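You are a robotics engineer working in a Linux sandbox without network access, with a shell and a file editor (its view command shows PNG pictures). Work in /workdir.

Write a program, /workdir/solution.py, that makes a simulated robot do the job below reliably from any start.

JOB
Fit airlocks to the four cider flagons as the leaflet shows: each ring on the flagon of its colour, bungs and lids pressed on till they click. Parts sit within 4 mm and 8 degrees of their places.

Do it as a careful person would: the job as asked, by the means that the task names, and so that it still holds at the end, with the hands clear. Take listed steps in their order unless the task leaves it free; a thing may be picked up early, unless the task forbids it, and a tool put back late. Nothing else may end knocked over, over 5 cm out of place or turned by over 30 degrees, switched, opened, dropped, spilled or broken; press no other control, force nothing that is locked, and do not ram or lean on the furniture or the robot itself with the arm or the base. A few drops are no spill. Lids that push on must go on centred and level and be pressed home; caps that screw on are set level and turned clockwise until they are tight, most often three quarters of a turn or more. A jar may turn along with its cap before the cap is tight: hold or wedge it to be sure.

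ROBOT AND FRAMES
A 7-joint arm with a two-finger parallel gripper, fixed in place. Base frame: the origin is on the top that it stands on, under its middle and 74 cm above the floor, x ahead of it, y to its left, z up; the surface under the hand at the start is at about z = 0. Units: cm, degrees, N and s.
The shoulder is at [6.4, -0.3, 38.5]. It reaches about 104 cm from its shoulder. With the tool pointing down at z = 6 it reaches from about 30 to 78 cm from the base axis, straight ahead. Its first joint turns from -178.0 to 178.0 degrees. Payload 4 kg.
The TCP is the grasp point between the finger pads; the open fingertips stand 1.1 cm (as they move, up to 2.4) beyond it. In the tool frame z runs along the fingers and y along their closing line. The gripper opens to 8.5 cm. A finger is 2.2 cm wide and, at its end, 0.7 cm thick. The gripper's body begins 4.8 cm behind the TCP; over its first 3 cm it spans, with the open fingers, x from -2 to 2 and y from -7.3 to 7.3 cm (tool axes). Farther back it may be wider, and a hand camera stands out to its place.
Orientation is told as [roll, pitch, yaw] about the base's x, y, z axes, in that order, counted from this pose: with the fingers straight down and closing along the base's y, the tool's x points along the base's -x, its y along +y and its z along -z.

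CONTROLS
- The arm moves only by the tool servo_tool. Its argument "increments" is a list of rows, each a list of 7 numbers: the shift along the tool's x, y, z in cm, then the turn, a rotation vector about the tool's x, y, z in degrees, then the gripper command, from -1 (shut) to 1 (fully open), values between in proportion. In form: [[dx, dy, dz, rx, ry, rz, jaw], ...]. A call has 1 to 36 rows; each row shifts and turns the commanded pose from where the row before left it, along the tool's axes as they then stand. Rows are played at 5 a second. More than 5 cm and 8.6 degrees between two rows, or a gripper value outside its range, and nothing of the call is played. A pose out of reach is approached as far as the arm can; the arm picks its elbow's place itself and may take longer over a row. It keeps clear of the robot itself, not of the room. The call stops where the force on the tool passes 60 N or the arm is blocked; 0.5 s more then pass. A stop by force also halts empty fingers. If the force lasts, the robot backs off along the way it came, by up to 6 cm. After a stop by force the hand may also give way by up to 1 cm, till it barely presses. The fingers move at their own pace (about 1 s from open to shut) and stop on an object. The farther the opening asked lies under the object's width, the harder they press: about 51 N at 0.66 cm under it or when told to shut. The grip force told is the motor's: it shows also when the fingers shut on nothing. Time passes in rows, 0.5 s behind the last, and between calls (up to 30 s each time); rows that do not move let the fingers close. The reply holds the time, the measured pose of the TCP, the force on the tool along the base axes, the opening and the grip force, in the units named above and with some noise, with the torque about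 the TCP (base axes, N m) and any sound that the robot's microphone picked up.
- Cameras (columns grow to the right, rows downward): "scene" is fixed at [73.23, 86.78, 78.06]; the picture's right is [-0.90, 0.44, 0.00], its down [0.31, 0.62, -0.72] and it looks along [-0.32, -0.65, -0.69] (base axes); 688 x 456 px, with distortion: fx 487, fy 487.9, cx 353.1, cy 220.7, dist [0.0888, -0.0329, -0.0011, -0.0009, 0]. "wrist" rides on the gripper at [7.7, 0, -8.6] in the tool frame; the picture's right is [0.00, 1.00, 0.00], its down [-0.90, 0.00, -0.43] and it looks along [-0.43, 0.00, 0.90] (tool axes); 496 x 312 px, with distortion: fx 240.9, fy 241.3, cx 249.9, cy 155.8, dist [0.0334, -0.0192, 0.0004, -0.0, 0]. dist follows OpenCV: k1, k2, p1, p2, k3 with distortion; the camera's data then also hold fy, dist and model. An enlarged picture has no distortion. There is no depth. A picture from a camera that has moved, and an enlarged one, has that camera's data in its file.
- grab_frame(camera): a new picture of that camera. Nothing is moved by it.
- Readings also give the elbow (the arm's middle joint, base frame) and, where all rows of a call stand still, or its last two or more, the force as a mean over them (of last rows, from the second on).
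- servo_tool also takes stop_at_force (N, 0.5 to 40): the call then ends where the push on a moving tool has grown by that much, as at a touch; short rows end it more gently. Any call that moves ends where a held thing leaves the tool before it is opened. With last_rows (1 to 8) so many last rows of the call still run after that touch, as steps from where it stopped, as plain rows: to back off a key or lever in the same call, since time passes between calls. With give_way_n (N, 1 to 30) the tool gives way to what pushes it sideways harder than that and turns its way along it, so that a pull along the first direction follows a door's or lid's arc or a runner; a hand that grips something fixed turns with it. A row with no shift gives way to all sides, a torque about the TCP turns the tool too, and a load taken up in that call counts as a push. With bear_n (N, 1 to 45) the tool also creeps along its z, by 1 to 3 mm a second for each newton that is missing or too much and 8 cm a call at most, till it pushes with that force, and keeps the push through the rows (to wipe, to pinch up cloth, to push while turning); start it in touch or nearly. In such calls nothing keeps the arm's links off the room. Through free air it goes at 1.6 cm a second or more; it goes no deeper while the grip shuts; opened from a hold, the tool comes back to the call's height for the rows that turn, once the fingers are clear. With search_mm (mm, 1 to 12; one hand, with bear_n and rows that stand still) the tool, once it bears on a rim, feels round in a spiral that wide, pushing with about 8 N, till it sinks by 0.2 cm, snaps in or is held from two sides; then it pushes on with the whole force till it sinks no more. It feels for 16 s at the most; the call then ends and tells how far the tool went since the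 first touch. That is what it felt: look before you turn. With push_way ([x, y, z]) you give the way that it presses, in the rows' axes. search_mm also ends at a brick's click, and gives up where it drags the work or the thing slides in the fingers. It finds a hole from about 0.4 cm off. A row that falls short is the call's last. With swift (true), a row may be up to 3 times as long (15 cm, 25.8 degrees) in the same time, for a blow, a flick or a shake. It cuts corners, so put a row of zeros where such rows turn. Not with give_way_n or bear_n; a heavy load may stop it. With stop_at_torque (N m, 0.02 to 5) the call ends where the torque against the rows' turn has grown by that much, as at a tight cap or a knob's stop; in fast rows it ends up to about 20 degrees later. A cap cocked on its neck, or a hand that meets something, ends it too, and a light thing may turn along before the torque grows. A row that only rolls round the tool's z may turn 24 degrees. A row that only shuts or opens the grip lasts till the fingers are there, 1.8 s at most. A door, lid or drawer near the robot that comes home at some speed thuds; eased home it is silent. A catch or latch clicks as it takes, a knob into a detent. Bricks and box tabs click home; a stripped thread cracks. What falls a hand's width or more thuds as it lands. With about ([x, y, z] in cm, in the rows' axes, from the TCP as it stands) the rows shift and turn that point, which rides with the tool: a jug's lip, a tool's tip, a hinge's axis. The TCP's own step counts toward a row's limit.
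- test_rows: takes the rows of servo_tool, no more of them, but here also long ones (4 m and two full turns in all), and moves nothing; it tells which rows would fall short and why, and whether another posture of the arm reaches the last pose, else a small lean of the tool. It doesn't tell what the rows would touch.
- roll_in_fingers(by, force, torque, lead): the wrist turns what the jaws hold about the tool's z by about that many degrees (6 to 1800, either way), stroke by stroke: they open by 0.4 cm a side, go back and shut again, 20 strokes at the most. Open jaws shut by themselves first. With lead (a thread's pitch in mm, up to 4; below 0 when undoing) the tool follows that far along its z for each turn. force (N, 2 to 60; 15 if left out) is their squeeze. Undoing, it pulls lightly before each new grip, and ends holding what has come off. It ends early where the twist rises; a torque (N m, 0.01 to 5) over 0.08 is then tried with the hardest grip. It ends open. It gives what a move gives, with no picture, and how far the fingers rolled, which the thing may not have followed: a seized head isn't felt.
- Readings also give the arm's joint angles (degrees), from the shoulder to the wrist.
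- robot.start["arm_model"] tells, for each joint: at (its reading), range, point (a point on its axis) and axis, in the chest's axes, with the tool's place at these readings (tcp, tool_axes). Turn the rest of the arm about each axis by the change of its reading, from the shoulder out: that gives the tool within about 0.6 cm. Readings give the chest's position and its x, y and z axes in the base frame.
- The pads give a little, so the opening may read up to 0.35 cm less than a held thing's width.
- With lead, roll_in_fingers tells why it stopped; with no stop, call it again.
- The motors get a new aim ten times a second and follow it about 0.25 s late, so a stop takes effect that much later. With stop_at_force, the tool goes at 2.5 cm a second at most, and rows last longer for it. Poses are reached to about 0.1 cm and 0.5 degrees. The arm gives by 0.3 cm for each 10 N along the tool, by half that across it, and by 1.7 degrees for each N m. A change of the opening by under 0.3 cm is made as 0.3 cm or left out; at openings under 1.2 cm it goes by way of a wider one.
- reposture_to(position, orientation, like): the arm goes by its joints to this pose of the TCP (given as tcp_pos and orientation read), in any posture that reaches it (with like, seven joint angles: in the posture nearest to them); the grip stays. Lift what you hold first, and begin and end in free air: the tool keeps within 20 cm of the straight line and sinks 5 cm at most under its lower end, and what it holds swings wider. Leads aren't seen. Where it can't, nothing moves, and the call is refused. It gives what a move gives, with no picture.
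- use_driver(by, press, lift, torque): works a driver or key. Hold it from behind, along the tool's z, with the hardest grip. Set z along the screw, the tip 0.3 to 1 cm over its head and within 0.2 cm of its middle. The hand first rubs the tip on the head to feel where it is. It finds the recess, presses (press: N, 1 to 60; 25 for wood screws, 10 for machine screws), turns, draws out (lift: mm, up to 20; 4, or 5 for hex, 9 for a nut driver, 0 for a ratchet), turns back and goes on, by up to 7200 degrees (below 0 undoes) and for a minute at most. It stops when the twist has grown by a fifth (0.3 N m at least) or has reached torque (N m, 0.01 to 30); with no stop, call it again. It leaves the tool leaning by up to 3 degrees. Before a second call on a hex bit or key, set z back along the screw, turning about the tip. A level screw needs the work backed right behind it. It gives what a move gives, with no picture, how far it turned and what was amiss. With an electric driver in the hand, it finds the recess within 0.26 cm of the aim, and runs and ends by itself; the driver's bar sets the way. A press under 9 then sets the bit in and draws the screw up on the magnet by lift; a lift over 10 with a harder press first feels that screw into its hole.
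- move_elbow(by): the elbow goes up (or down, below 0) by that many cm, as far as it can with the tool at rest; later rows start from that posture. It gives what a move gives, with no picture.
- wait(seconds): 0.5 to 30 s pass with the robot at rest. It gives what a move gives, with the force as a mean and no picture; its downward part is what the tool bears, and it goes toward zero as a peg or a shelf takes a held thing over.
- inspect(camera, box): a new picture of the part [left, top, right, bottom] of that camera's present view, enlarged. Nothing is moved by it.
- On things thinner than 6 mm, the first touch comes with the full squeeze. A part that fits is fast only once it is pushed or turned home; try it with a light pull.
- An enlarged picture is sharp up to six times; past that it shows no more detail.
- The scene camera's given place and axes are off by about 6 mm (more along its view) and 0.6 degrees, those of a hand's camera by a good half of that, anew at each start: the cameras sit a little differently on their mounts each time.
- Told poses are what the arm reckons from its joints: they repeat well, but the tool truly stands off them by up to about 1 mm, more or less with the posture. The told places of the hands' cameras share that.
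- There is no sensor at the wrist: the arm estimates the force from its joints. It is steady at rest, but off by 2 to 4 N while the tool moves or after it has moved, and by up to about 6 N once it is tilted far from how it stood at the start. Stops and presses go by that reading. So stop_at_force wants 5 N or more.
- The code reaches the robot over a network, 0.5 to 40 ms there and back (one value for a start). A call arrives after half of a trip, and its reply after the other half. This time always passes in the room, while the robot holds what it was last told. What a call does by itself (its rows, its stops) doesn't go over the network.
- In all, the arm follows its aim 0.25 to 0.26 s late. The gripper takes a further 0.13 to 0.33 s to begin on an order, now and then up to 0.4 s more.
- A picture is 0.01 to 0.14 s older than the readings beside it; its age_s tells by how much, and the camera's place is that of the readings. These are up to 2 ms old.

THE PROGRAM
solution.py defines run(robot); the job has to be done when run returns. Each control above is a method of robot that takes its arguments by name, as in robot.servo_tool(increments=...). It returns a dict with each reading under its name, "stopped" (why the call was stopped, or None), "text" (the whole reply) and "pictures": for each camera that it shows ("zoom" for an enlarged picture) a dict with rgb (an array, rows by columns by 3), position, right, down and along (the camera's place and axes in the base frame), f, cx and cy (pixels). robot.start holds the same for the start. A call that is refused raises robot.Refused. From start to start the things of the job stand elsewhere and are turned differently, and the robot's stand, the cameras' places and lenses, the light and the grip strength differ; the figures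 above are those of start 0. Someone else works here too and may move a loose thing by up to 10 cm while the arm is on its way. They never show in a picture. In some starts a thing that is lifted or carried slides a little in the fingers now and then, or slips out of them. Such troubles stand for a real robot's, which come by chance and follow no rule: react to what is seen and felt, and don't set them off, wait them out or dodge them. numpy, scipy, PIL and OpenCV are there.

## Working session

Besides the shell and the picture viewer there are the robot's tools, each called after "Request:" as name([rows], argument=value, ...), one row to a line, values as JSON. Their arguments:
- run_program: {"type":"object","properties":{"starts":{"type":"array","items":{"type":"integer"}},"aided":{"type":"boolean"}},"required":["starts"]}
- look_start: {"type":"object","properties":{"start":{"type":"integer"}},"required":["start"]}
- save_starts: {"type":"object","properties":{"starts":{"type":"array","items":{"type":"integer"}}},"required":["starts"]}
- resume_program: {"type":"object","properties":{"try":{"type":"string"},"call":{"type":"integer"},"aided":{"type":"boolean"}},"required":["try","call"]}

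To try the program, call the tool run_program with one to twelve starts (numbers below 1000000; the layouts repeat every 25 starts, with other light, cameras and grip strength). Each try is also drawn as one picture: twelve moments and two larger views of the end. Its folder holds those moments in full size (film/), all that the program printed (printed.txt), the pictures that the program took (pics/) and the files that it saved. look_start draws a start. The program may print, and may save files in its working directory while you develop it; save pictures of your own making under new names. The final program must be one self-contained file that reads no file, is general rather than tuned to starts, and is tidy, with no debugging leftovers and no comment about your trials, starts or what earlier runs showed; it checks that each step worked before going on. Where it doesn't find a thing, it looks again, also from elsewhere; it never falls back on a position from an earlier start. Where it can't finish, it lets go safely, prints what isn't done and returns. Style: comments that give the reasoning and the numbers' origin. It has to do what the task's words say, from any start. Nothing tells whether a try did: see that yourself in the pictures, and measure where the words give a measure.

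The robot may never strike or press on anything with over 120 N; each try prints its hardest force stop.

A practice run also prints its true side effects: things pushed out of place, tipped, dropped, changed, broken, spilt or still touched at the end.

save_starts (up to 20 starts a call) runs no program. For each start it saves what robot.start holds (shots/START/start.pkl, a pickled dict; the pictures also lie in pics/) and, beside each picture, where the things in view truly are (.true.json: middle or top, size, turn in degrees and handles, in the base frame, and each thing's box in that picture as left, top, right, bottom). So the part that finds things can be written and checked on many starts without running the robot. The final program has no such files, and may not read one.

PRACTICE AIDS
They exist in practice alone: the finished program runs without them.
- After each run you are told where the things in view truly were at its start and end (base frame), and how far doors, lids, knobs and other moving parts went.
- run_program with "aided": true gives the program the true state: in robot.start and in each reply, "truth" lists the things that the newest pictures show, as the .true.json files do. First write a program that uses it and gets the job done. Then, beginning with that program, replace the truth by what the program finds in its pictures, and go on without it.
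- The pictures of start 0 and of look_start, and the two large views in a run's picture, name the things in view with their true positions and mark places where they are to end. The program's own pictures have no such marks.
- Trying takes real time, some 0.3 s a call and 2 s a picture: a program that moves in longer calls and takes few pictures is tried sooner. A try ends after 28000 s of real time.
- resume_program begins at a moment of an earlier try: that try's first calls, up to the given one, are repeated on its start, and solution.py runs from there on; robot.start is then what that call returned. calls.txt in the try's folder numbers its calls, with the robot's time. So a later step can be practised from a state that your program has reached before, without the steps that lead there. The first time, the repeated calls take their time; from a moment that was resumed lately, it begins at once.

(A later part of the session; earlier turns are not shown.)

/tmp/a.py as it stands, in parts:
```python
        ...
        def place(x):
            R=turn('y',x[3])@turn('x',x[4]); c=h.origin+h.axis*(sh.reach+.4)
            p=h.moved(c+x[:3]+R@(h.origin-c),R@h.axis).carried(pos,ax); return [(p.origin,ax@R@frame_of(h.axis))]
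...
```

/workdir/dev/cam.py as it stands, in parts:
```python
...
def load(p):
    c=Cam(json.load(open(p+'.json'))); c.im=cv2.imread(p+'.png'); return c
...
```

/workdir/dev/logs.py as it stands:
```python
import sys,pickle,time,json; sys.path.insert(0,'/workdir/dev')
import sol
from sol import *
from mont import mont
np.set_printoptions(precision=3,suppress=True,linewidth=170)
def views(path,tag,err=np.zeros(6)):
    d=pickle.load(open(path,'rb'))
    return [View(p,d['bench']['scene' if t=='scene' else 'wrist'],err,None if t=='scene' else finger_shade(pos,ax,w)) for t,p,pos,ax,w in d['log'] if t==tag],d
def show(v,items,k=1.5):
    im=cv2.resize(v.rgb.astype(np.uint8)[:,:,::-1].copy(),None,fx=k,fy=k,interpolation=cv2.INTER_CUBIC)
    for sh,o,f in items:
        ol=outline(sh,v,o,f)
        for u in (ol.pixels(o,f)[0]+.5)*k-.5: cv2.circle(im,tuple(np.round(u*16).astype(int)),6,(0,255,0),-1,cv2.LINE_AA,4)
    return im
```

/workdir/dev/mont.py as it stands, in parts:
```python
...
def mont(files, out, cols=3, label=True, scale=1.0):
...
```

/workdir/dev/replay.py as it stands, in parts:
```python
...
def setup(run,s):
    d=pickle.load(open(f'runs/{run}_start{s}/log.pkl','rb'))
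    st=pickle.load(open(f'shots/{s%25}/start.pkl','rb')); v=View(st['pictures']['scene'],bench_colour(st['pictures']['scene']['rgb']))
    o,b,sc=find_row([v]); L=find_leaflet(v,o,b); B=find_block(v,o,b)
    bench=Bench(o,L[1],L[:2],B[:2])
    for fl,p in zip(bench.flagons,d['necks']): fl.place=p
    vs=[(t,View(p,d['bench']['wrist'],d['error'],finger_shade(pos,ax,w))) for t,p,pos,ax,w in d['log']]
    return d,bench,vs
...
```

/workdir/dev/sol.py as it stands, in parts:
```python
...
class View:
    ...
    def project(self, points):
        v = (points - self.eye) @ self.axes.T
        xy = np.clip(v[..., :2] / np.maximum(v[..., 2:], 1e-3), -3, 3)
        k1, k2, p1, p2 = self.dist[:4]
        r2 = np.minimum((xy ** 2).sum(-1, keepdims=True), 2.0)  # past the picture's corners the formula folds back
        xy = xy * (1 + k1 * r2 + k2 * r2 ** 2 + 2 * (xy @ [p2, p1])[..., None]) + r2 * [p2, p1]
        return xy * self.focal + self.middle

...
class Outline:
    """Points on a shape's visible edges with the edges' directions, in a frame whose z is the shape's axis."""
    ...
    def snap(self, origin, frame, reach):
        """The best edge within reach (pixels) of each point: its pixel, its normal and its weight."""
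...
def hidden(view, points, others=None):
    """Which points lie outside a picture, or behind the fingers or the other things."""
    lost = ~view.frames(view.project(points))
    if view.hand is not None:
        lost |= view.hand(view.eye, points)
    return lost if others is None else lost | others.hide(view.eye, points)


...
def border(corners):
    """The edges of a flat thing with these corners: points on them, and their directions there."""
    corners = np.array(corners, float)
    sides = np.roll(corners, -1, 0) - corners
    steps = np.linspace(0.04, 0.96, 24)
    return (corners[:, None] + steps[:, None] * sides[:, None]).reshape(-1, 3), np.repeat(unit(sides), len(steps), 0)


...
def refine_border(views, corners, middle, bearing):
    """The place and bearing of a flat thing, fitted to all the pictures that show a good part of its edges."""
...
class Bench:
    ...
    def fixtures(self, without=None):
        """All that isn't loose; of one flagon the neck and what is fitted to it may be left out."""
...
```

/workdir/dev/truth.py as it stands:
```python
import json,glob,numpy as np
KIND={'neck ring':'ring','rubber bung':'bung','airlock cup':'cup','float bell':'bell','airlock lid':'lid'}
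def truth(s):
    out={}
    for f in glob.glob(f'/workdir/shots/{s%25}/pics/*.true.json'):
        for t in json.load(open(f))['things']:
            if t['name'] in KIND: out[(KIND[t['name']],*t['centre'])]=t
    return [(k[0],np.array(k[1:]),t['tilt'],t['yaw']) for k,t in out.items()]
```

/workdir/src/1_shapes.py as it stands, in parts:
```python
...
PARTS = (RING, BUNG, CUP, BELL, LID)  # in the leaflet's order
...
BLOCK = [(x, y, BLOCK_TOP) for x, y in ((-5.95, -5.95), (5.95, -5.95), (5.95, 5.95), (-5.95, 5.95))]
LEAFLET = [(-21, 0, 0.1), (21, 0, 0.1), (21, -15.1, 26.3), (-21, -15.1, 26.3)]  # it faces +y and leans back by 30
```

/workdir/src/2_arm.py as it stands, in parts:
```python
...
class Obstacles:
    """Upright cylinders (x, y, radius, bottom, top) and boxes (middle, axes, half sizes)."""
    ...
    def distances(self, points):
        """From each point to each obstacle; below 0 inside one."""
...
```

Request:
run_program(starts=[0,1,2,4,5,7], aided=true)

```text
start 0: the program ran to its end; ended at 1199 s after 540 calls; force stops 0; side effects: none; picture: runs/010_start0/film.png
truly, at the start (base frame, cm): neck ring middle [37.1, -16.7, 0.6], turned 121.0 degrees; airlock cup middle [62.8, 14.6, 3.9], turned 31.0 degrees; float bell middle [20.9, 25.5, 1.7], turned 18.0 degrees; neck ring middle [18.0, -3.9, 0.6], turned 55.0 degrees; airlock cup middle [74.7, 42.6, 1.7], turned -24.0 degrees; float bell middle [45.4, -3.1, 1.7], turned 49.0 degrees; neck ring middle [33.3, 14.0, 0.6], turned 152.0 degrees; airlock cup middle [63.9, 1.8, 3.9], turned -55.0 degrees; float bell middle [39.2, 32.6, 1.7], turned -23.0 degrees; neck ring middle [14.7, -18.7, 0.6], turned -36.0 degrees; airlock cup middle [57.1, 52.1, 3.9], turned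 -142.0 degrees; float bell middle [28.2, -5.2, 1.7], turned 77.0 degrees; rubber bung middle [56.8, 4.9, 1.5], turned 83.0 degrees; airlock lid middle [45.8, -14.4, 0.7], turned 150.0 degrees; rubber bung middle [54.7, 46.3, 1.5], turned 125.0 degrees; airlock lid middle [29.1, -22.4, 0.7], turned -140.0 degrees
truly, at the end (base frame, cm): neck ring middle [54.6, 22.0, 11.0], turned 165.0 degrees; airlock cup middle [54.5, 22.0, 15.1], turned 31.0 degrees; float bell middle [54.5, 22.0, 16.3], turned -11.0 degrees; neck ring middle [47.9, 15.3, 11.0], turned -4.0 degrees; airlock cup middle [34.6, 2.0, 15.1], turned 176.0 degrees; float bell middle [41.2, 8.6, 16.3], turned 65.0 degrees; neck ring middle [41.3, 8.7, 11.0], turned 151.0 degrees; airlock cup middle [47.9, 15.3, 15.1], turned -41.0 degrees; float bell middle [48.1, 15.5, 16.3], turned -58.0 degrees; neck ring middle [34.5, 2.0, 11.0], turned 24.0 degrees; airlock cup middle [41.2, 8.7, 15.1], turned 173.0 degrees; float bell middle [34.5, 2.1, 16.3], turned 93.0 degrees; rubber bung middle [54.5, 22.0, 12.4], turned 104.0 degrees; airlock lid middle [47.9, 15.3, 18.9], turned -165.0 degrees; rubber bung middle [47.9, 15.3, 12.4], turned 96.0 degrees; airlock lid middle [34.6, 2.0, 18.9], turned -95.0 degrees
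Trying again: the cup isn't as it was seen before.

start 1: the program ran to its end; ended at 1122 s after 526 calls; force stops 0; side effects: none; picture: runs/010_start1/film.png
truly, at the start (base frame, cm): neck ring middle [45.4, -29.1, 0.6], turned -64.0 degrees; airlock cup middle [35.2, 35.4, 3.9], turned -24.0 degrees; float bell middle [71.7, 44.2, 1.7], turned -89.0 degrees; neck ring middle [28.5, 26.7, 0.6], turned -140.0 degrees; airlock cup middle [70.6, 13.0, 1.7], turned -42.0 degrees; float bell middle [56.5, -1.6, 1.7], turned 30.0 degrees; neck ring middle [40.6, 17.0, 0.6], turned -125.0 degrees; airlock cup middle [64.3, 9.1, 3.9], turned 16.0 degrees; float bell middle [33.6, -6.9, 1.7], turned -145.0 degrees; neck ring middle [39.6, -18.0, 0.6], turned -127.0 degrees; airlock cup middle [69.7, 5.7, 3.9], turned 155.0 degrees; float bell middle [34.3, 8.3, 1.7], turned 85.0 degrees; rubber bung middle [67.3, 32.3, 1.5], turned -48.0 degrees; airlock lid middle [53.0, -11.2, 0.7], turned 81.0 degrees; rubber bung middle [49.8, 28.3, 1.5], turned -71.0 degrees; airlock lid middle [24.0, -21.6, 0.7], turned 58.0 degrees
truly, at the end (base frame, cm): neck ring middle [61.6, 22.0, 11.0], turned -4.0 degrees; airlock cup middle [48.3, 8.7, 15.1], turned -70.0 degrees; float bell middle [61.6, 21.9, 16.3], turned -112.0 degrees; neck ring middle [54.9, 15.3, 11.0], turned -170.0 degrees; airlock cup middle [61.6, 22.0, 15.1], turned -13.0 degrees; float bell middle [48.5, 8.6, 16.3], turned 50.0 degrees; neck ring middle [48.3, 8.7, 11.0], turned -141.0 degrees; airlock cup middle [41.7, 2.1, 15.1], turned 15.0 degrees; float bell middle [55.1, 15.4, 16.3], turned -111.0 degrees; neck ring middle [41.7, 2.1, 11.0], turned -97.0 degrees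; airlock cup middle [55.0, 15.4, 15.1], turned 170.0 degrees; float bell middle [41.8, 2.1, 16.3], turned 68.0 degrees; rubber bung middle [41.6, 2.1, 12.4], turned -79.0 degrees; airlock lid middle [48.3, 8.7, 18.9], turned 112.0 degrees; rubber bung middle [48.3, 8.7, 12.4], turned -87.0 degrees; airlock lid middle [41.7, 2.1, 18.9], turned 117.0 degrees
Trying again: the fingers didn't get the bell.
Trying again: the bell isn't as it was seen before.

start 2: the program ran to its end; ended at 1074 s after 509 calls; force stops 0; side effects: none; picture: runs/010_start2/film.png
truly, at the start (base frame, cm): airlock cup middle [41.0, 4.8, 3.9], turned 38.0 degrees; float bell middle [45.2, -30.9, 1.7], turned 4.0 degrees; neck ring middle [-11.9, -37.5, 0.6], turned -168.0 degrees; airlock cup middle [44.4, -12.0, 3.9], turned 156.0 degrees; float bell middle [34.1, -42.9, 1.7], turned -136.0 degrees; neck ring middle [25.8, -41.4, 0.6], turned -136.0 degrees; airlock cup middle [42.2, -39.2, 3.9], turned 12.0 degrees; float bell middle [44.3, -6.2, 1.7], turned 36.0 degrees; neck ring middle [7.8, -15.7, 0.6], turned 86.0 degrees; airlock cup middle [76.4, -27.2, 3.9], turned -99.0 degrees; float bell middle [35.8, -13.5, 1.7], turned -145.0 degrees; rubber bung middle [48.2, 6.2, 1.5], turned -113.0 degrees; airlock lid middle [6.0, -36.4, 0.7], turned 122.0 degrees; rubber bung middle [50.0, -38.2, 1.5], turned 0.0 degrees; airlock lid middle [16.1, -35.3, 0.7], turned -34.0 degrees; rubber bung middle [77.1, -33.8, 1.5], turned 119.0 degrees
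truly, at the end (base frame, cm): neck ring middle [49.1, -22.9, 11.0], turned 80.0 degrees; airlock cup middle [20.9, -23.0, 15.1], turned -21.0 degrees; float bell middle [30.5, -23.1, 16.3], turned 5.0 degrees; neck ring middle [39.7, -23.0, 11.0], turned -93.0 degrees; airlock cup middle [30.3, -23.0, 15.1], turned 127.0 degrees; float bell middle [49.1, -23.0, 16.3], turned -101.0 degrees; neck ring middle [30.2, -23.0, 11.0], turned -121.0 degrees; airlock cup middle [39.7, -23.0, 15.1], turned 27.0 degrees; float bell middle [39.7, -23.0, 16.3], turned 5.0 degrees; neck ring middle [20.9, -23.1, 11.0], turned 56.0 degrees; airlock cup middle [49.1, -23.0, 15.1], turned -99.0 degrees; float bell middle [20.9, -22.9, 16.3], turned 135.0 degrees; rubber bung middle [20.9, -23.0, 12.4], turned 171.0 degrees; airlock lid middle [20.9, -23.0, 18.9], turned 155.0 degrees; rubber bung middle [30.3, -23.0, 12.4], turned 0.0 degrees; airlock lid middle [49.1, -23.0, 18.9], turned 11.0 degrees

start 4: the program ran to its end; ended at 1108 s after 531 calls; force stops 0; side effects: none; picture: runs/010_start4/film.png
truly, at the start (base frame, cm): neck ring middle [29.5, 30.2, 0.6], turned 143.0 degrees; airlock cup middle [69.4, 53.7, 3.9], turned -47.0 degrees; float bell middle [32.6, 23.4, 1.7], turned 116.0 degrees; neck ring middle [39.1, -7.9, 0.6], turned -163.0 degrees; airlock cup middle [63.4, 20.4, 3.9], turned 70.0 degrees; float bell middle [42.0, 43.1, 1.7], turned 93.0 degrees; neck ring middle [50.3, 8.5, 0.6], turned 104.0 degrees; airlock cup middle [83.4, 28.6, 3.9], turned -175.0 degrees; float bell middle [65.4, 10.3, 1.7], turned 84.0 degrees; neck ring middle [44.1, 0.9, 0.6], turned -114.0 degrees; airlock cup middle [68.7, 29.9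, 3.9], turned -98.0 degrees; float bell middle [60.0, 11.8, 1.7], turned 100.0 degrees; rubber bung middle [59.5, 47.9, 1.5], turned -164.0 degrees; airlock lid middle [43.2, 32.5, 0.7], turned -74.0 degrees; rubber bung middle [38.1, 36.9, 1.5], turned -92.0 degrees; airlock lid middle [56.3, 1.1, 0.7], turned -150.0 degrees
truly, at the end (base frame, cm): neck ring middle [61.7, 36.1, 11.0], turned 129.0 degrees; airlock cup middle [55.0, 29.5, 15.1], turned 13.0 degrees; float bell middle [41.6, 16.4, 16.3], turned 96.0 degrees; neck ring middle [55.0, 29.4, 11.0], turned -155.0 degrees; airlock cup middle [41.7, 16.2, 15.1], turned 71.0 degrees; neck ring middle [48.4, 22.8, 11.0], turned 119.0 degrees; airlock cup middle [48.3, 22.9, 15.1], turned -71.0 degrees; float bell middle [54.9, 29.5, 16.3], turned 100.0 degrees; neck ring middle [41.7, 16.1, 11.0], turned -99.0 degrees; airlock cup middle [61.6, 36.1, 15.1], turned -98.0 degrees; float bell middle [48.5, 22.7, 16.3], turned 113.0 degrees; rubber bung middle [48.3, 22.8, 12.4], turned -179.0 degrees; airlock lid middle [48.3, 22.9, 18.9], turned -89.0 degrees; rubber bung middle [41.6, 16.2, 12.4], turned -121.0 degrees; airlock lid middle [61.6, 36.1, 18.9], turned -122.0 degrees; rubber bung middle [54.9, 29.5, 12.4], turned -160.0 degrees
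Trying again: the part has left the fingers.
Trying again: the fingers didn't get the bung.
Trying again: the bung isn't as it was seen before.
Trying again: the part has left the fingers.

start 5: the program ran to its end; ended at 1456 s after 599 calls; force stops 0; side effects: none; picture: runs/010_start5/film.png
truly, at the start (base frame, cm): neck ring middle [43.0, -14.9, 0.6], turned 125.0 degrees; airlock cup middle [84.6, 3.5, 3.9], turned -156.0 degrees; float bell middle [28.9, 16.9, 1.7], turned -14.0 degrees; neck ring middle [21.4, -17.5, 0.6], turned 176.0 degrees; airlock cup middle [54.3, -0.8, 3.9], turned 55.0 degrees; float bell middle [53.9, 20.4, 1.7], turned -56.0 degrees; neck ring middle [17.4, 2.9, 0.6], turned -87.0 degrees; airlock cup middle [75.9, 25.7, 1.7], turned 134.0 degrees; float bell middle [47.8, -20.4, 1.7], turned -51.0 degrees; neck ring middle [14.1, -29.8, 0.6], turned 28.0 degrees; airlock cup middle [60.5, -5.3, 3.9], turned -152.0 degrees; float bell middle [43.3, -5.9, 1.7], turned 152.0 degrees; rubber bung middle [58.2, 31.9, 1.5], turned -145.0 degrees; airlock lid middle [19.6, -7.8, 0.7], turned 66.0 degrees; rubber bung middle [48.2, 31.2, 1.5], turned 103.0 degrees; airlock lid middle [49.3, -8.9, 0.7], turned 176.0 degrees
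truly, at the end (base frame, cm): neck ring middle [51.0, 11.4, 11.0], turned 156.0 degrees; airlock cup middle [44.4, 4.7, 15.1], turned 99.0 degrees; float bell middle [37.6, -1.8, 16.3], turned -55.0 degrees; neck ring middle [44.4, 4.7, 11.0], turned -124.0 degrees; airlock cup middle [51.0, 11.4, 15.1], turned 75.0 degrees; float bell middle [44.4, 4.7, 16.3], turned -69.0 degrees; neck ring middle [37.7, -1.9, 11.0], turned -88.0 degrees; airlock cup middle [31.1, -8.5, 15.1], turned -104.0 degrees; float bell middle [50.9, 11.2, 16.3], turned -5.0 degrees; neck ring middle [31.1, -8.6, 11.0], turned 78.0 degrees; airlock cup middle [37.7, -1.9, 15.1], turned -152.0 degrees; float bell middle [43.3, -5.9, 1.7], turned 152.0 degrees; rubber bung middle [44.3, 4.7, 12.4], turned -173.0 degrees; airlock lid middle [19.6, -7.8, 0.7], turned 66.0 degrees; rubber bung middle [31.0, -8.6, 12.4], turned 59.0 degrees; airlock lid middle [44.4, 4.7, 18.9], turned -169.0 degrees
Trying again: the part has left the fingers.
Trying again: the part has left the fingers.
Trying again: the fingers can't get at the bell.
Trying again: the fingers can't get at the bell.
Trying again: the fingers can't get at the bell.
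Trying again: the fingers can't get at the bell.
Trying again: the fingers can't get at the bell.
Trying again: the fingers can't get at the bell.
Trying again: the fingers can't get at the bell.
Trying again: the fingers can't get at the bell.
Trying again: the fingers can't get at the bell.
Trying again: the fingers can't get at the bell.
Trying again: the fingers can't get at the bell.
Trying again: the fingers can't get at the bell.
Not done on the green flagon: bell, lid

start 7: the program ran to its end; ended at 1289 s after 577 calls; force stops 0; side effects: none; picture: runs/010_start7/film.png
truly, at the start (base frame, cm): neck ring middle [81.0, 26.0, 0.6], turned 51.0 degrees; airlock cup middle [35.4, -7.2, 1.7], turned 52.0 degrees; float bell middle [44.9, -20.6, 1.7], turned 143.0 degrees; neck ring middle [70.1, 41.5, 0.6], turned 72.0 degrees; airlock cup middle [57.8, 3.1, 3.9], turned -175.0 degrees; float bell middle [59.3, 9.9, 1.7], turned -140.0 degrees; neck ring middle [58.7, 44.0, 0.6], turned -94.0 degrees; airlock cup middle [30.8, 15.4, 3.9], turned 24.0 degrees; float bell middle [67.9, 7.2, 1.7], turned -93.0 degrees; neck ring middle [83.5, 38.0, 0.6], turned -100.0 degrees; airlock cup middle [36.1, 23.9, 3.9], turned 135.0 degrees; float bell middle [67.2, -7.6, 1.7], turned 112.0 degrees; rubber bung middle [36.1, -12.2, 1.5], turned 75.0 degrees; airlock lid middle [75.4, 4.2, 0.7], turned 55.0 degrees; rubber bung middle [42.2, -7.3, 1.5], turned -136.0 degrees; airlock lid middle [77.2, 54.7, 0.7], turned 112.0 degrees
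truly, at the end (base frame, cm): neck ring middle [44.5, 6.3, 11.0], turned 156.0 degrees; airlock cup middle [64.4, 26.2, 15.1], turned -150.0 degrees; float bell middle [44.5, 6.3, 16.3], turned 168.0 degrees; neck ring middle [51.2, 13.0, 11.0], turned 56.0 degrees; airlock cup middle [51.2, 13.0, 15.1], turned -161.0 degrees; float bell middle [57.6, 19.7, 16.3], turned -127.0 degrees; neck ring middle [57.8, 19.7, 11.0], turned -108.0 degrees; airlock cup middle [44.5, 6.3, 15.1], turned 10.0 degrees; float bell middle [64.3, 26.1, 16.3], turned -80.0 degrees; neck ring middle [64.4, 26.3, 11.0], turned -9.0 degrees; airlock cup middle [57.8, 19.6, 15.1], turned 120.0 degrees; float bell middle [51.4, 12.9, 16.3], turned 142.0 degrees; rubber bung middle [51.1, 13.0, 12.4], turned 122.0 degrees; airlock lid middle [64.4, 26.2, 18.9], turned 70.0 degrees; rubber bung middle [44.5, 6.3, 12.4], turned -122.0 degrees; airlock lid middle [44.5, 6.3, 18.9], turned -26.0 degrees
Trying again: the fingers can't get at the bung.
Trying again: the fingers can't get at the bung.
Trying again: there is less room round the bung than it seemed.
Trying again: the fingers can't get at the bung.
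Trying again: the fingers can't get at the bung.
Trying again: the fingers can't get at the bung.
Trying again: the fingers can't get at the bung.
Trying again: the fingers can't get at the bung.
Trying again: the fingers can't get at the bung.
Trying again: the fingers can't get at the bung.
Trying again: the fingers can't get at the bung.
Trying again: the fingers didn't get the lid.
Trying again: the lid isn't as it was seen before.
```

```bash
cd /workdir && cp solution.py dev/good_010.py
for s in 0 1 2 4 5 7; do echo "== $s"; grep -E "survey|TROUBLE|HEARD|STRAIGHT|real|feel|detour|put down" runs/010_start$s/dev.txt | cut -c1-330 | awk '!/can.t get at|detour/ || n++<3'; done
```

```text
== 0
[90|14] survey [-0.22 -0.39  0.38 -0.   -0.09  0.19] [('green', [34.5, 2.1]), ('yellow', [41.1, 8.7]), ('blue', [47.7, 15.4]), ('red', [54.4, 22.0])] [4, 4, 4, 4, 4] [('cup', [74.4, 42.8, 1.7], 0.63)]
[319|38] feel [ 0.16 -0.02 -0.11] [0.2 0.8 0.9] ['the tool went since the first touch: [0.14, -0.03, -0.05]', 'stopped in row 2: it sank and bears again, or is held from two sides; the commanded pose is now the measured one']
[388|45] feel [-0.05 -0.06 -0.11] [0.6 0.3 2.8] ['the tool went since the first touch: [-0.07, -0.09, -0.01]', 'stopped in row 2: it sank and bears again, or is held from two sides; the commanded pose is now the measured one']
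[454|52] feel [-0.01  0.02 -0.07] [-0.6  0.5  1.5] ['the tool went since the first touch: [0.0, 0.02, -1.0]', 'stopped in row 2: it sank and bears again, or is held from two sides; the commanded pose is now the measured one']
[588|67] feel [-0.14 -0.05  0.11] [-0.1  0.1  1. ] ['the tool went since the first touch: [-0.16, -0.05, 0.04]', 'stopped in row 2: it sank and bears again, or is held from two sides; the commanded pose is now the measured one']
[677|79] detour cup 26 22.02
[697|80] TROUBLE the cup isn't as it was seen before [74.15 43.03 12.94] []
[697|80] detour cup 26 23.32
[739|84] put down [41.7  48.71  1.7 ] [ 0.71 -0.71  0.  ] [ 0.15 -0.05  0.07]
[1199|135] real 1124.3 cpu 128.27 [5, 5, 5, 5]
== 1
[88|15] survey [-0.05 -0.22  0.06 -0.23  0.22  0.48] [('green', [41.6, 2.2]), ('yellow', [48.2, 8.8]), ('blue', [54.9, 15.4]), ('red', [61.5, 22.0])] [4, 4, 4, 4, 4] [('cup', [70.5, 13.2, 1.7], 0.9)]
[492|57] feel [-0.05  0.18 -0.07] [ 1.2 -2.2 -0.4] ['the tool went since the first touch: [-0.08, 0.09, 0.03]', 'stopped in row 2: it sank and bears again, or is held from two sides; the commanded pose is now the measured one']
[610|68] feel [-0.04  0.01  0.09] [-1.1 -0.8  6.7] ['the tool went since the first touch: [-0.04, -0.01, -0.03]']
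[655|74] feel [-0.01  0.02  0.12] [ 0.2 -0.5  0.8] ['the tool went since the first touch: [-0.03, 0.04, -2.28]', 'stopped in row 2: it sank and bears again, or is held from two sides; the commanded pose is now the measured one']
[837|98] TROUBLE the fingers didn't get the bell [71.36 43.84 14.5 ] []
[839|99] TROUBLE the bell isn't as it was seen before [71.35 43.85 14.47] []
[1122|128] real 1055.64 cpu 105.62 [5, 5, 5, 5]
== 2
[80|14] survey [-0.11  0.32  0.34  0.45  0.05  0.28] [('green', [21.0, -22.9]), ('yellow', [30.4, -22.9]), ('blue', [39.8, -22.9]), ('red', [49.1, -22.9])] [4, 4, 4, 4, 4] []
[358|44] feel [ 0.03 -0.02 -0.02] [-0.8 -0.7  1.2] ['the tool went since the first touch: [0.12, 0.04, -1.0]', 'stopped in row 2: it sank and bears again, or is held from two sides; the commanded pose is now the measured one']
[480|57] feel [ 0.01 -0.04 -0.08] [-0.3 -0.5  2.4] ['the tool went since the first touch: [-0.01, -0.04, -1.01]', 'stopped in row 2: it sank and bears again, or is held from two sides; the commanded pose is now the measured one']
[592|69] feel [-0.05  0.01  0.05] [ 0.9 -1.8  1.6] ['the tool went since the first touch: [-0.04, 0.06, -2.25]', 'stopped in row 2: it sank and bears again, or is held from two sides; the commanded pose is now the measured one']
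[630|75] feel [ 0.03  0.08 -0.  ] [-0.3  1.1  0.9] ['the tool went since the first touch: [-0.02, 0.05, -2.3]', 'stopped in row 2: it sank and bears again, or is held from two sides; the commanded pose is now the measured one']
[1074|126] real 985.7 cpu 108.09 [5, 5, 5, 5]
== 4
[90|15] survey [0.05 0.14 0.64 0.3  0.06 0.26] [('green', [41.7, 16.4]), ('yellow', [48.3, 23.0]), ('blue', [54.9, 29.6]), ('red', [61.6, 36.2])] [4, 4, 4, 4, 4] []
[166|22] HEARD heard: thud [51.83 15.07 22.18]
[166|22] TROUBLE the part has left the fingers [51.83 15.07 22.18] ['heard: thud', 'stopped in row 21: the held thing left the tool; the commanded pose is now the measured one']
[422|51] TROUBLE the fingers didn't get the bung [38.19 37.01 13.85] []
[490|58] TROUBLE the bung isn't as it was seen before [38.21 36.97 13.82] []
[618|73] feel [-0.01  0.04  0.12] [-0.6 -0.9  1.8] ['the tool went since the first touch: [-0.05, -0.01, -2.27]', 'stopped in row 2: it sank and bears again, or is held from two sides; the commanded pose is now the measured one']
[660|79] feel [0.01 0.   0.14] [ 0.4 -0.8  3. ] ['the tool went since the first touch: [-0.01, -0.02, -2.26]', 'stopped in row 2: it sank and bears again, or is held from two sides; the commanded pose is now the measured one']
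[1041|126] HEARD heard: thud [60.08 12.87 28.19]
[1041|126] TROUBLE the part has left the fingers [60.08 12.87 28.19] ['heard: thud', 'stopped in row 13: the held thing left the tool; the commanded pose is now the measured one']
[1108|133] real 1007.37 cpu 103.86 [5, 5, 5, 5]
== 5
[91|15] survey [ 0.1   0.4   0.79 -0.06 -0.41  0.25] [('green', [31.2, -8.4]), ('yellow', [37.8, -1.8]), ('blue', [44.5, 4.8]), ('red', [51.1, 11.4])] [4, 4, 4, 4, 4] [('cup', [76.1, 25.9, 1.7], 0.71)]
[370|45] feel [0.3  0.02 0.45] [ 0.5 -0.3 -0.1] ['the tool went since the first touch: [0.16, 0.01, -0.63]', 'stopped in row 2: it sank and bears again, or is held from two sides; the commanded pose is now the measured one']
[456|54] feel [-0.38  0.15  0.28] [-0.4  0.7  0.6] ['the tool went since the first touch: [-0.25, 0.1, -0.51]', 'stopped in row 2: it sank and bears again, or is held from two sides; the commanded pose is now the measured one']
[534|63] feel [ 0.04  0.01 -0.  ] [-1.7 -0.8  1. ] ['the tool went since the first touch: [0.07, -0.02, -0.99]', 'stopped in row 2: it sank and bears again, or is held from two sides; the commanded pose is now the measured one']
[638|76] feel [-0.22 -0.07  0.08] [-1.2  1.1  0.8] ['the tool went since the first touch: [-0.19, -0.05, 0.0]', 'stopped in row 2: it sank and bears again, or is held from two sides; the commanded pose is now the measured one']
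[726|88] detour cup 27 22.09
[772|92] put down [52.32 41.18  1.7 ] [-0.71  0.71  0.  ] [-0.02  0.1   0.06]
[801|94] TROUBLE the part has left the fingers [47.11 46.31 12.35] ['stopped in row 10: the held thing left the tool; the commanded pose is now the measured one']
[831|99] TROUBLE the part has left the fingers [41.77 48.87  8.59] ['stopped in row 6: the held thing left the tool; the commanded pose is now the measured one']
[997|121] detour bell 27 inf
[1018|123] TROUBLE the fingers can't get at the bell [43.76 -7.23 14.21] []
[1456|163] real 1324.08 cpu 196.32 [3, 5, 5, 5]
== 7
[90|15] survey [-0.05 -0.08 -0.02  0.14  0.12  0.17] [('green', [64.4, 26.4]), ('yellow', [57.8, 19.7]), ('blue', [51.1, 13.1]), ('red', [44.5, 6.5])] [4, 4, 4, 4, 4] [('cup', [35.4, -7.2, 1.7], 0.83)]
[433|51] feel [-0.11  0.   -0.07] [-0.7  0.1  1.3] ['the tool went since the first touch: [-0.08, 0.02, 0.01]', 'stopped in row 2: it sank and bears again, or is held from two sides; the commanded pose is now the measured one']
[460|54] detour bung 27 inf
[481|56] TROUBLE the fingers can't get at the bung [ 37.37 -12.77  14.11] []
[481|56] detour bung 27 inf
[505|60] TROUBLE there is less room round the bung than it seemed [ 36.08 -12.86  14.11] []
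[791|90] feel [-0.08 -0.04  0.07] [-0.3 -0.6  1. ] ['the tool went since the first touch: [-0.11, -0.04, -2.33]', 'stopped in row 2: it sank and bears again, or is held from two sides; the commanded pose is now the measured one']
[1162|138] TROUBLE the fingers didn't get the lid [76.51 54.26 12.56] []
[1225|145] TROUBLE the lid isn't as it was seen before [76.61 54.18 12.36] []
[1289|151] real 1240.03 cpu 178.15 [5, 5, 5, 5]
```

View /workdir/runs/010_start5/film.png

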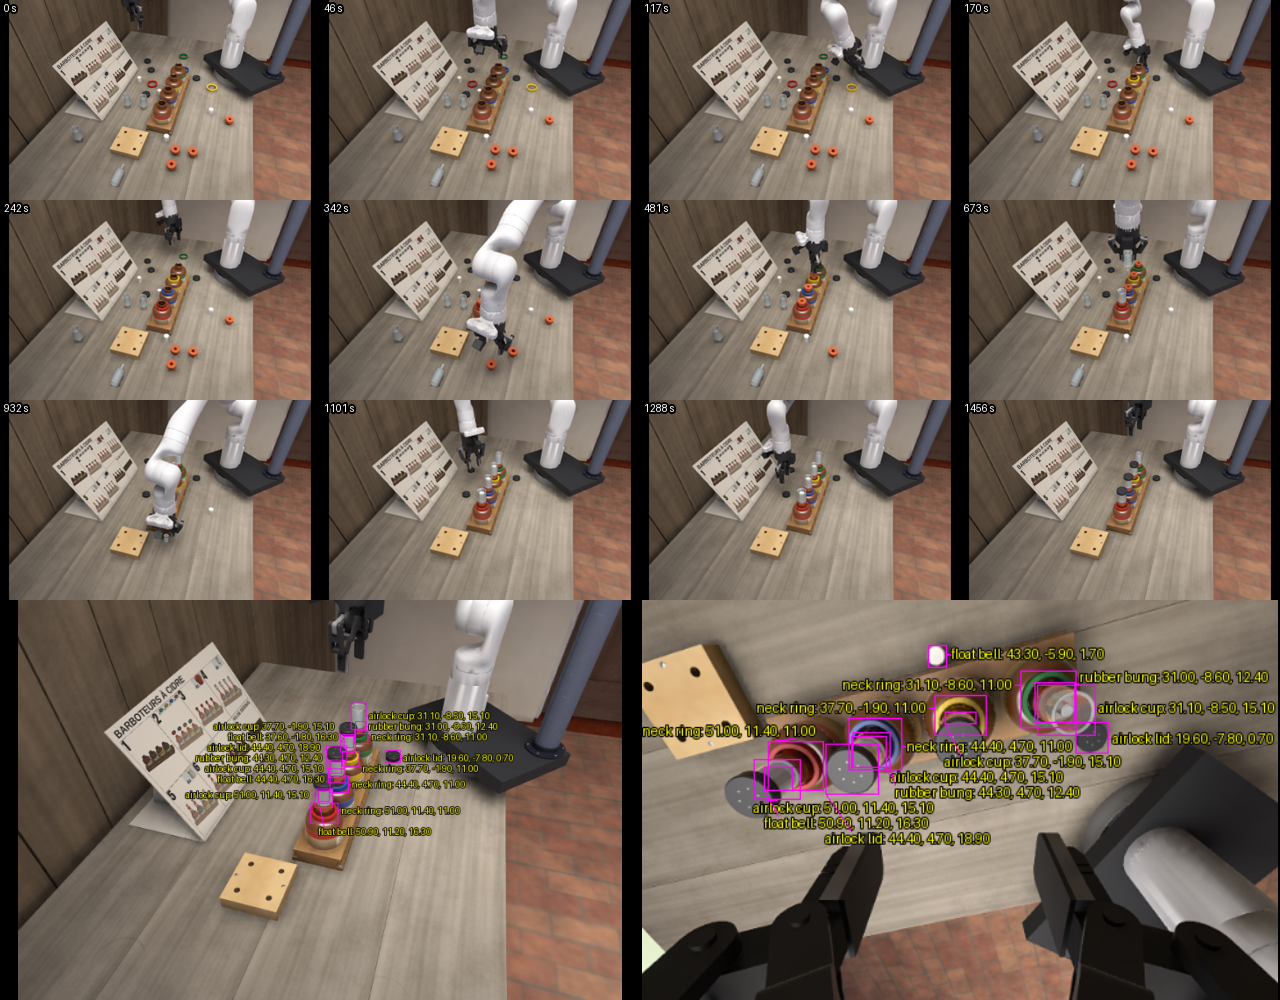

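```bash
cd /workdir && g(){ awk -F'[][|]' -v a=$2 -v b=$3 '$2>=a && $2<=b' runs/010_start$1/dev.txt | cut -c1-210; echo; }; g 1 815 860; g 4 405 425; g 7 1145 1165; g 5 720 880; python3 - <<'E'
import pickle,numpy as np
for s,idx,name,c in ((1,(96,97,98,99,100,101),'float bell',(71.7,44.2)),(4,(50,51,52,58,59),'rubber bung',(38,37)),(7,(137,138,145,146),'airlock lid',(77,54.7))):
    d=pickle.load(open(f'runs/010_start{s}/log.pkl','rb'))
    for i,t in d['truth']:
        if i in idx:
            t=t if isinstance(t,list) else t.get('things',t)
            print(s,i,[(x['centre'],x['tilt']) for x in t if x['name']==name and np.hypot(x['centre'][0]-c[0],x['centre'][1]-c[1])<12 and x['centre'][2]<5])
E
```

```text
[816|96] fitted bell [0.16 0.07 0.09] [0. 0. 1.] 0.94
[816|96] plan bell [71.84 44.33 -0.  ] [0. 0. 1.] 0.99 1.31
[824|98] hover bell [71.65 44.34 -0.  ] [-0.01 -0.13  0.  ] [ 0. -0.  1.] 0.98 [ 0.26  0.   -0.97]
[834|98] grip None [-0.02 -0.1  -0.31] 1.58 0.1 [0.2 0.2 0.8]
[837|98] TROUBLE the fingers didn't get the bell [71.36 43.84 14.5 ] []
[837|98] plan bell [71.64 44.21  0.  ] [ 0. -0.  1.] 1.25 1.1
[839|99] TROUBLE the bell isn't as it was seen before [71.35 43.85 14.47] []
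[839|99] plan bell [77.33 46.15  0.  ] [0. 0. 1.] 1.28 2.47
[842|101] hover bell [77.25 46.16  0.  ] [ 0.01 -0.07  0.  ] [-0.  0.  1.] 0.99 [ 0.38  0.   -0.92]
[852|101] grip None [-0.07 -0.15 -0.32] 2.08 27.4 [0.  0.6 0.4]

[408|51] hover bung [38.13 37.1  -0.  ] [ 0.08 -0.05  0.  ] [-0. -0.  1.] 0.96 [ 0.  0. -1.]
[418|51] grip None [ 0.    0.02 -0.01] 3.13 0.0 [0.4 0.2 1.3]
[422|51] TROUBLE the fingers didn't get the bung [38.19 37.01 13.85] []
[422|51] plan bung [59.65 47.93 -0.  ] [0. 0. 1.] 0.97 0.52

[1148|138] hover lid [77.21 54.74 -0.  ] [-0.02  0.09 -0.  ] [ 0. -0.  1.] 0.99 [ 0.61  0.   -0.79]
[1158|138] grip None [-0.07  0.07  0.05] 3.59 0.1 [-0.4 -1.6  3.5]
[1162|138] TROUBLE the fingers didn't get the lid [76.51 54.26 12.56] []
[1162|138] plan lid [46.94 33.36 -0.  ] [0. 0. 1.] 0.91 0.45

[722|87] down stopped in row 20: the force on the tool changed by as much as was ask [0.03 0.01 0.06] [-1.5  0.5  0.6] 3.33 4
[726|88] fitted cup [0.03 0.04 0.  ] [-0.  0.  1.] 0.89
[726|88] plan cup [73.32 23.16  1.7 ] [0.72 0.69 0.  ] 0.8 inf
[726|88] detour cup 27 22.09
[743|90] hover cup [73.31 23.07  1.7 ] [-0.03 -0.08  0.  ] [ 0.72  0.7  -0.  ] 0.73 [0.99 0.   0.13]
[754|90] grip None [-0.01  0.01 -0.04] 3.33 20.4 [0.4 1.2 0.2]
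[757|91] held cup [-0.    0.06 -0.1 ] 0.22 0.76 3.33
[763|92] held cup [-0.11  0.05 -0.01] 0.28 0.75 3.33
[772|92] put down [52.32 41.18  1.7 ] [-0.71  0.71  0.  ] [-0.02  0.1   0.06]
[777|92] plan cup [52.32 41.18  1.7 ] [-0.71  0.71  0.  ] 0.8 8.13
[788|94] hover cup [52.16 41.3   1.7 ] [ 0.03 -0.03 -0.  ] [-0.71  0.7   0.  ] 0.71 [-0.61  0.   -0.79]
[798|94] grip None [ 0.01  0.08 -0.13] 3.27 22.0 [ 1.9 -0.7 -0.2]
[801|94] TROUBLE the part has left the fingers [47.11 46.31 12.35] ['stopped in row 10: the held thing left the tool; the commanded pose is now the measured one']
[801|94] search 35.95 27.41
[812|97] plan cup [47.34 44.35  1.7 ] [-0.77  0.64  0.  ] 0.83 7.71
[818|99] hover cup [47.27 44.47  1.7 ] [ 0.12  0.   -0.  ] [-0.78  0.62  0.  ] 0.65 [-0.61  0.   -0.79]
[829|99] grip None [-0.03 -0.01 -0.04] 3.36 25.2 [ 0.9 -1.8 -1.1]
[831|99] TROUBLE the part has left the fingers [41.77 48.87  8.59] ['stopped in row 6: the held thing left the tool; the commanded pose is now the measured one']
[831|99] search 33.99 33.0
[843|102] plan cup [43.18 46.09  1.7 ] [-0.81  0.59  0.  ] 0.89 7.7
[850|104] hover cup [43.12 46.12  1.7 ] [ 0.04  0.01 -0.  ] [-0.81  0.58  0.  ] 0.68 [-0.61  0.   -0.79]
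[861|104] grip None [-0.01  0.01  0.04] 3.27 19.6 [ 0.6 -0.4 -0.4]
[876|105] held cup [-0.  -0.  -0.2] 0.09 0.81 3.27

1 96 [([71.7, 44.2, 1.7], 0)]
1 97 [([71.7, 44.2, 1.7], 0)]
1 98 [([71.7, 44.2, 1.7], 0)]
1 99 [([77.4, 46.1, 1.7], 0)]
1 100 [([77.4, 46.1, 1.7], 0)]
1 101 [([77.4, 46.1, 1.7], 0)]
4 50 [([38.1, 36.9, 1.5], 0)]
4 51 [([38.1, 36.9, 1.5], 0)]
4 52 [([32.6, 41.5, 1.5], 0)]
4 58 [([32.6, 41.5, 1.5], 0)]
4 59 [([32.6, 41.5, 1.5], 0)]
7 137 [([77.2, 54.7, 0.7], 0)]
7 138 [([77.2, 54.7, 0.7], 0)]
7 145 [([70.6, 51.3, 0.7], 0)]
7 146 [([70.6, 51.3, 0.7], 0)]
```

```bash
cd /workdir
cat > /tmp/t.py <<'E'
import sys; sys.path.insert(0,'/workdir/dev')
from replay import *
from truth import KIND
ims=[]
for s in (0,1,2,4,5,7):
    d,bench,vs=setup('010',s)
    mid,ax=bench.row; b=np.degrees(np.arctan2(ax[1,0],ax[0,0]))
    ws=[v for t,v in vs[:15]]
    def corners(x): return [(x[0],x[2],x[4]),(x[1],x[2],x[4]),(x[1],x[3],x[4]),(x[0],x[3],x[4])]
    best=None
    for z in (2.4,2.7,3.0,3.3):
        x=np.array([-19.5,19.5,-5.65,5.65,z])
        for reach in (5,3,2):
            sn=[]
            for v in ws:
                P,T=border(corners(x)); W=mid+P@ax.T
                ok=~hidden(v,W,Obstacles([(*f.place[:2],4.3,0,9.5) for f in bench.flagons]))
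                if ok.sum()>10: sn.append((v,ok,Outline(v,P[ok],T[ok]).snap(mid,ax,reach)))
            def res(x):
                P,T=border(corners(x)); W=mid+P@ax.T
                return np.concatenate([((v.project(W[ok])-px)*n).sum(1)*w for v,ok,(px,n,w) in sn])
            r=least_squares(res,x,loss='cauchy',f_scale=.5); x=r.x
        q=(np.abs(r.fun)<.7).mean()
        if best is None or q>best[0]: best=(q,x)
    print(s,round(best[0],2),best[1])
    # truth at first sight
    T={}
    for i,t in d['truth']:
        if i<=15:
            for x in t: T[(KIND[x['name']],*x['centre'])]=x
    SH={p.name:p for p in PARTS}
    parts=[]
    for k,x in T.items():
        if not any(np.linalg.norm(np.array(k[1:])-p[1])<.5 for p in parts): parts.append((SH[k[0]],np.array(k[1:]),x['tilt']))
    bench.leaflet=refine_border(ws,LEAFLET,*bench.leaflet); bench.block=refine_border(ws,BLOCK,*bench.block)
    F=bench.fixtures(); out=[]
    for sh,c,t in parts:
        D=Obstacles([],F.boxes).distances(np.r_[c[:2],1.0][None])[0]-sh.radius
        o=min(np.linalg.norm((c-c2)[:2])-sh.radius-s2.radius for s2,c2,_ in parts if c2 is not c)
        out.append([D[1],D[2],D[4],o])
    out=np.array(out); print('   n',len(parts),'tray',np.sort(out[:,0])[:4].round(1),'block',np.sort(out[:,1])[:2].round(1),'leaflet',np.sort(out[:,2])[:2].round(1),'parts',np.sort(out[:,3])[:8:2].round(1))
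    pickle.dump((bench,[(sh.name,c,t) for sh,c,t in parts]),open(f'dev/bench{s}.pkl','wb'))
E
python3 /tmp/t.py
```

```text
0 0.88 [-19.545  19.637  -5.179   5.183   3.62 ]
   n 17 tray [0.7 2.8 3.7 4.5] block [5.9 7.2] leaflet [4.7 5.8] parts [2.8 4.2 4.2 4.5]
1 0.89 [-19.588  19.662  -5.242   5.161   3.638]
   n 16 tray [2.6 2.7 3.7 4. ] block [4.3 4.9] leaflet [5.5 6.4] parts [3.  4.  6.6 7. ]
2 0.92 [-19.562  19.698  -5.204   5.179   3.566]
   n 17 tray [1.2 2.5 3.4 4.3] block [5.  5.6] leaflet [3.8 3.8] parts [3.  3.1 3.8 4.1]
4 0.89 [-19.528  19.673  -5.199   5.197   3.678]
   n 16 tray [2.  2.3 2.5 3.2] block [3.9 6.2] leaflet [3.4 3.8] parts [2.9 3.5 3.7 4.4]
5 0.92 [-19.548  19.683  -5.237   5.133   3.579]
   n 16 tray [-0.1  1.4  1.7  3.5] block [5.3 6.3] leaflet [4.5 5.8] parts [3.5 3.6 4.3 5.1]
7 0.84 [-19.642  19.541  -5.236   5.128   3.606]
   n 16 tray [1.1 4.3 4.3 5.8] block [3.4 4.5] leaflet [6.1 7. ] parts [1.5 3.3 4.2 5. ]
```

```bash
cd /workdir && cat > /tmp/t2.py <<'E'
import sys; sys.path.insert(0,'/workdir/dev')
from replay import *
d,bench,vs=setup('010',5); mid,ax=bench.row; ims=[]
for i in (2,5,121,122):
    v=vs[i][1]; im=cv2.resize(np.uint8(np.clip(v.rgb[:,:,::-1]*1.2,0,255)),None,fx=1.5,fy=1.5,interpolation=cv2.INTER_CUBIC)
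    for z,c in ((3.6,(0,255,0)),(0,(255,0,255))):
        P,T=border([(-19.6,-5.2,z),(19.6,-5.2,z),(19.6,5.2,z),(-19.6,5.2,z)])
        for u in (v.project(mid+P@ax.T)+.5)*1.5-.5: cv2.circle(im,tuple(np.round(u).astype(int)),1,c,-1)
    for f in bench.flagons:
        a=np.linspace(0,6.28,24)
        for r,z in ((4.3,9),(3.6,9.8),(2.6,10.3)):
            for u in (v.project(f.place+np.c_[r*np.cos(a),r*np.sin(a),z+0*a])+.5)*1.5-.5: cv2.circle(im,tuple(np.round(u).astype(int)),1,(255,255,0),-1)
    ims.append(im)
mont(ims,'/tmp/m.png',2)
E
python3 /tmp/t2.py
```

```text
(no output)
```

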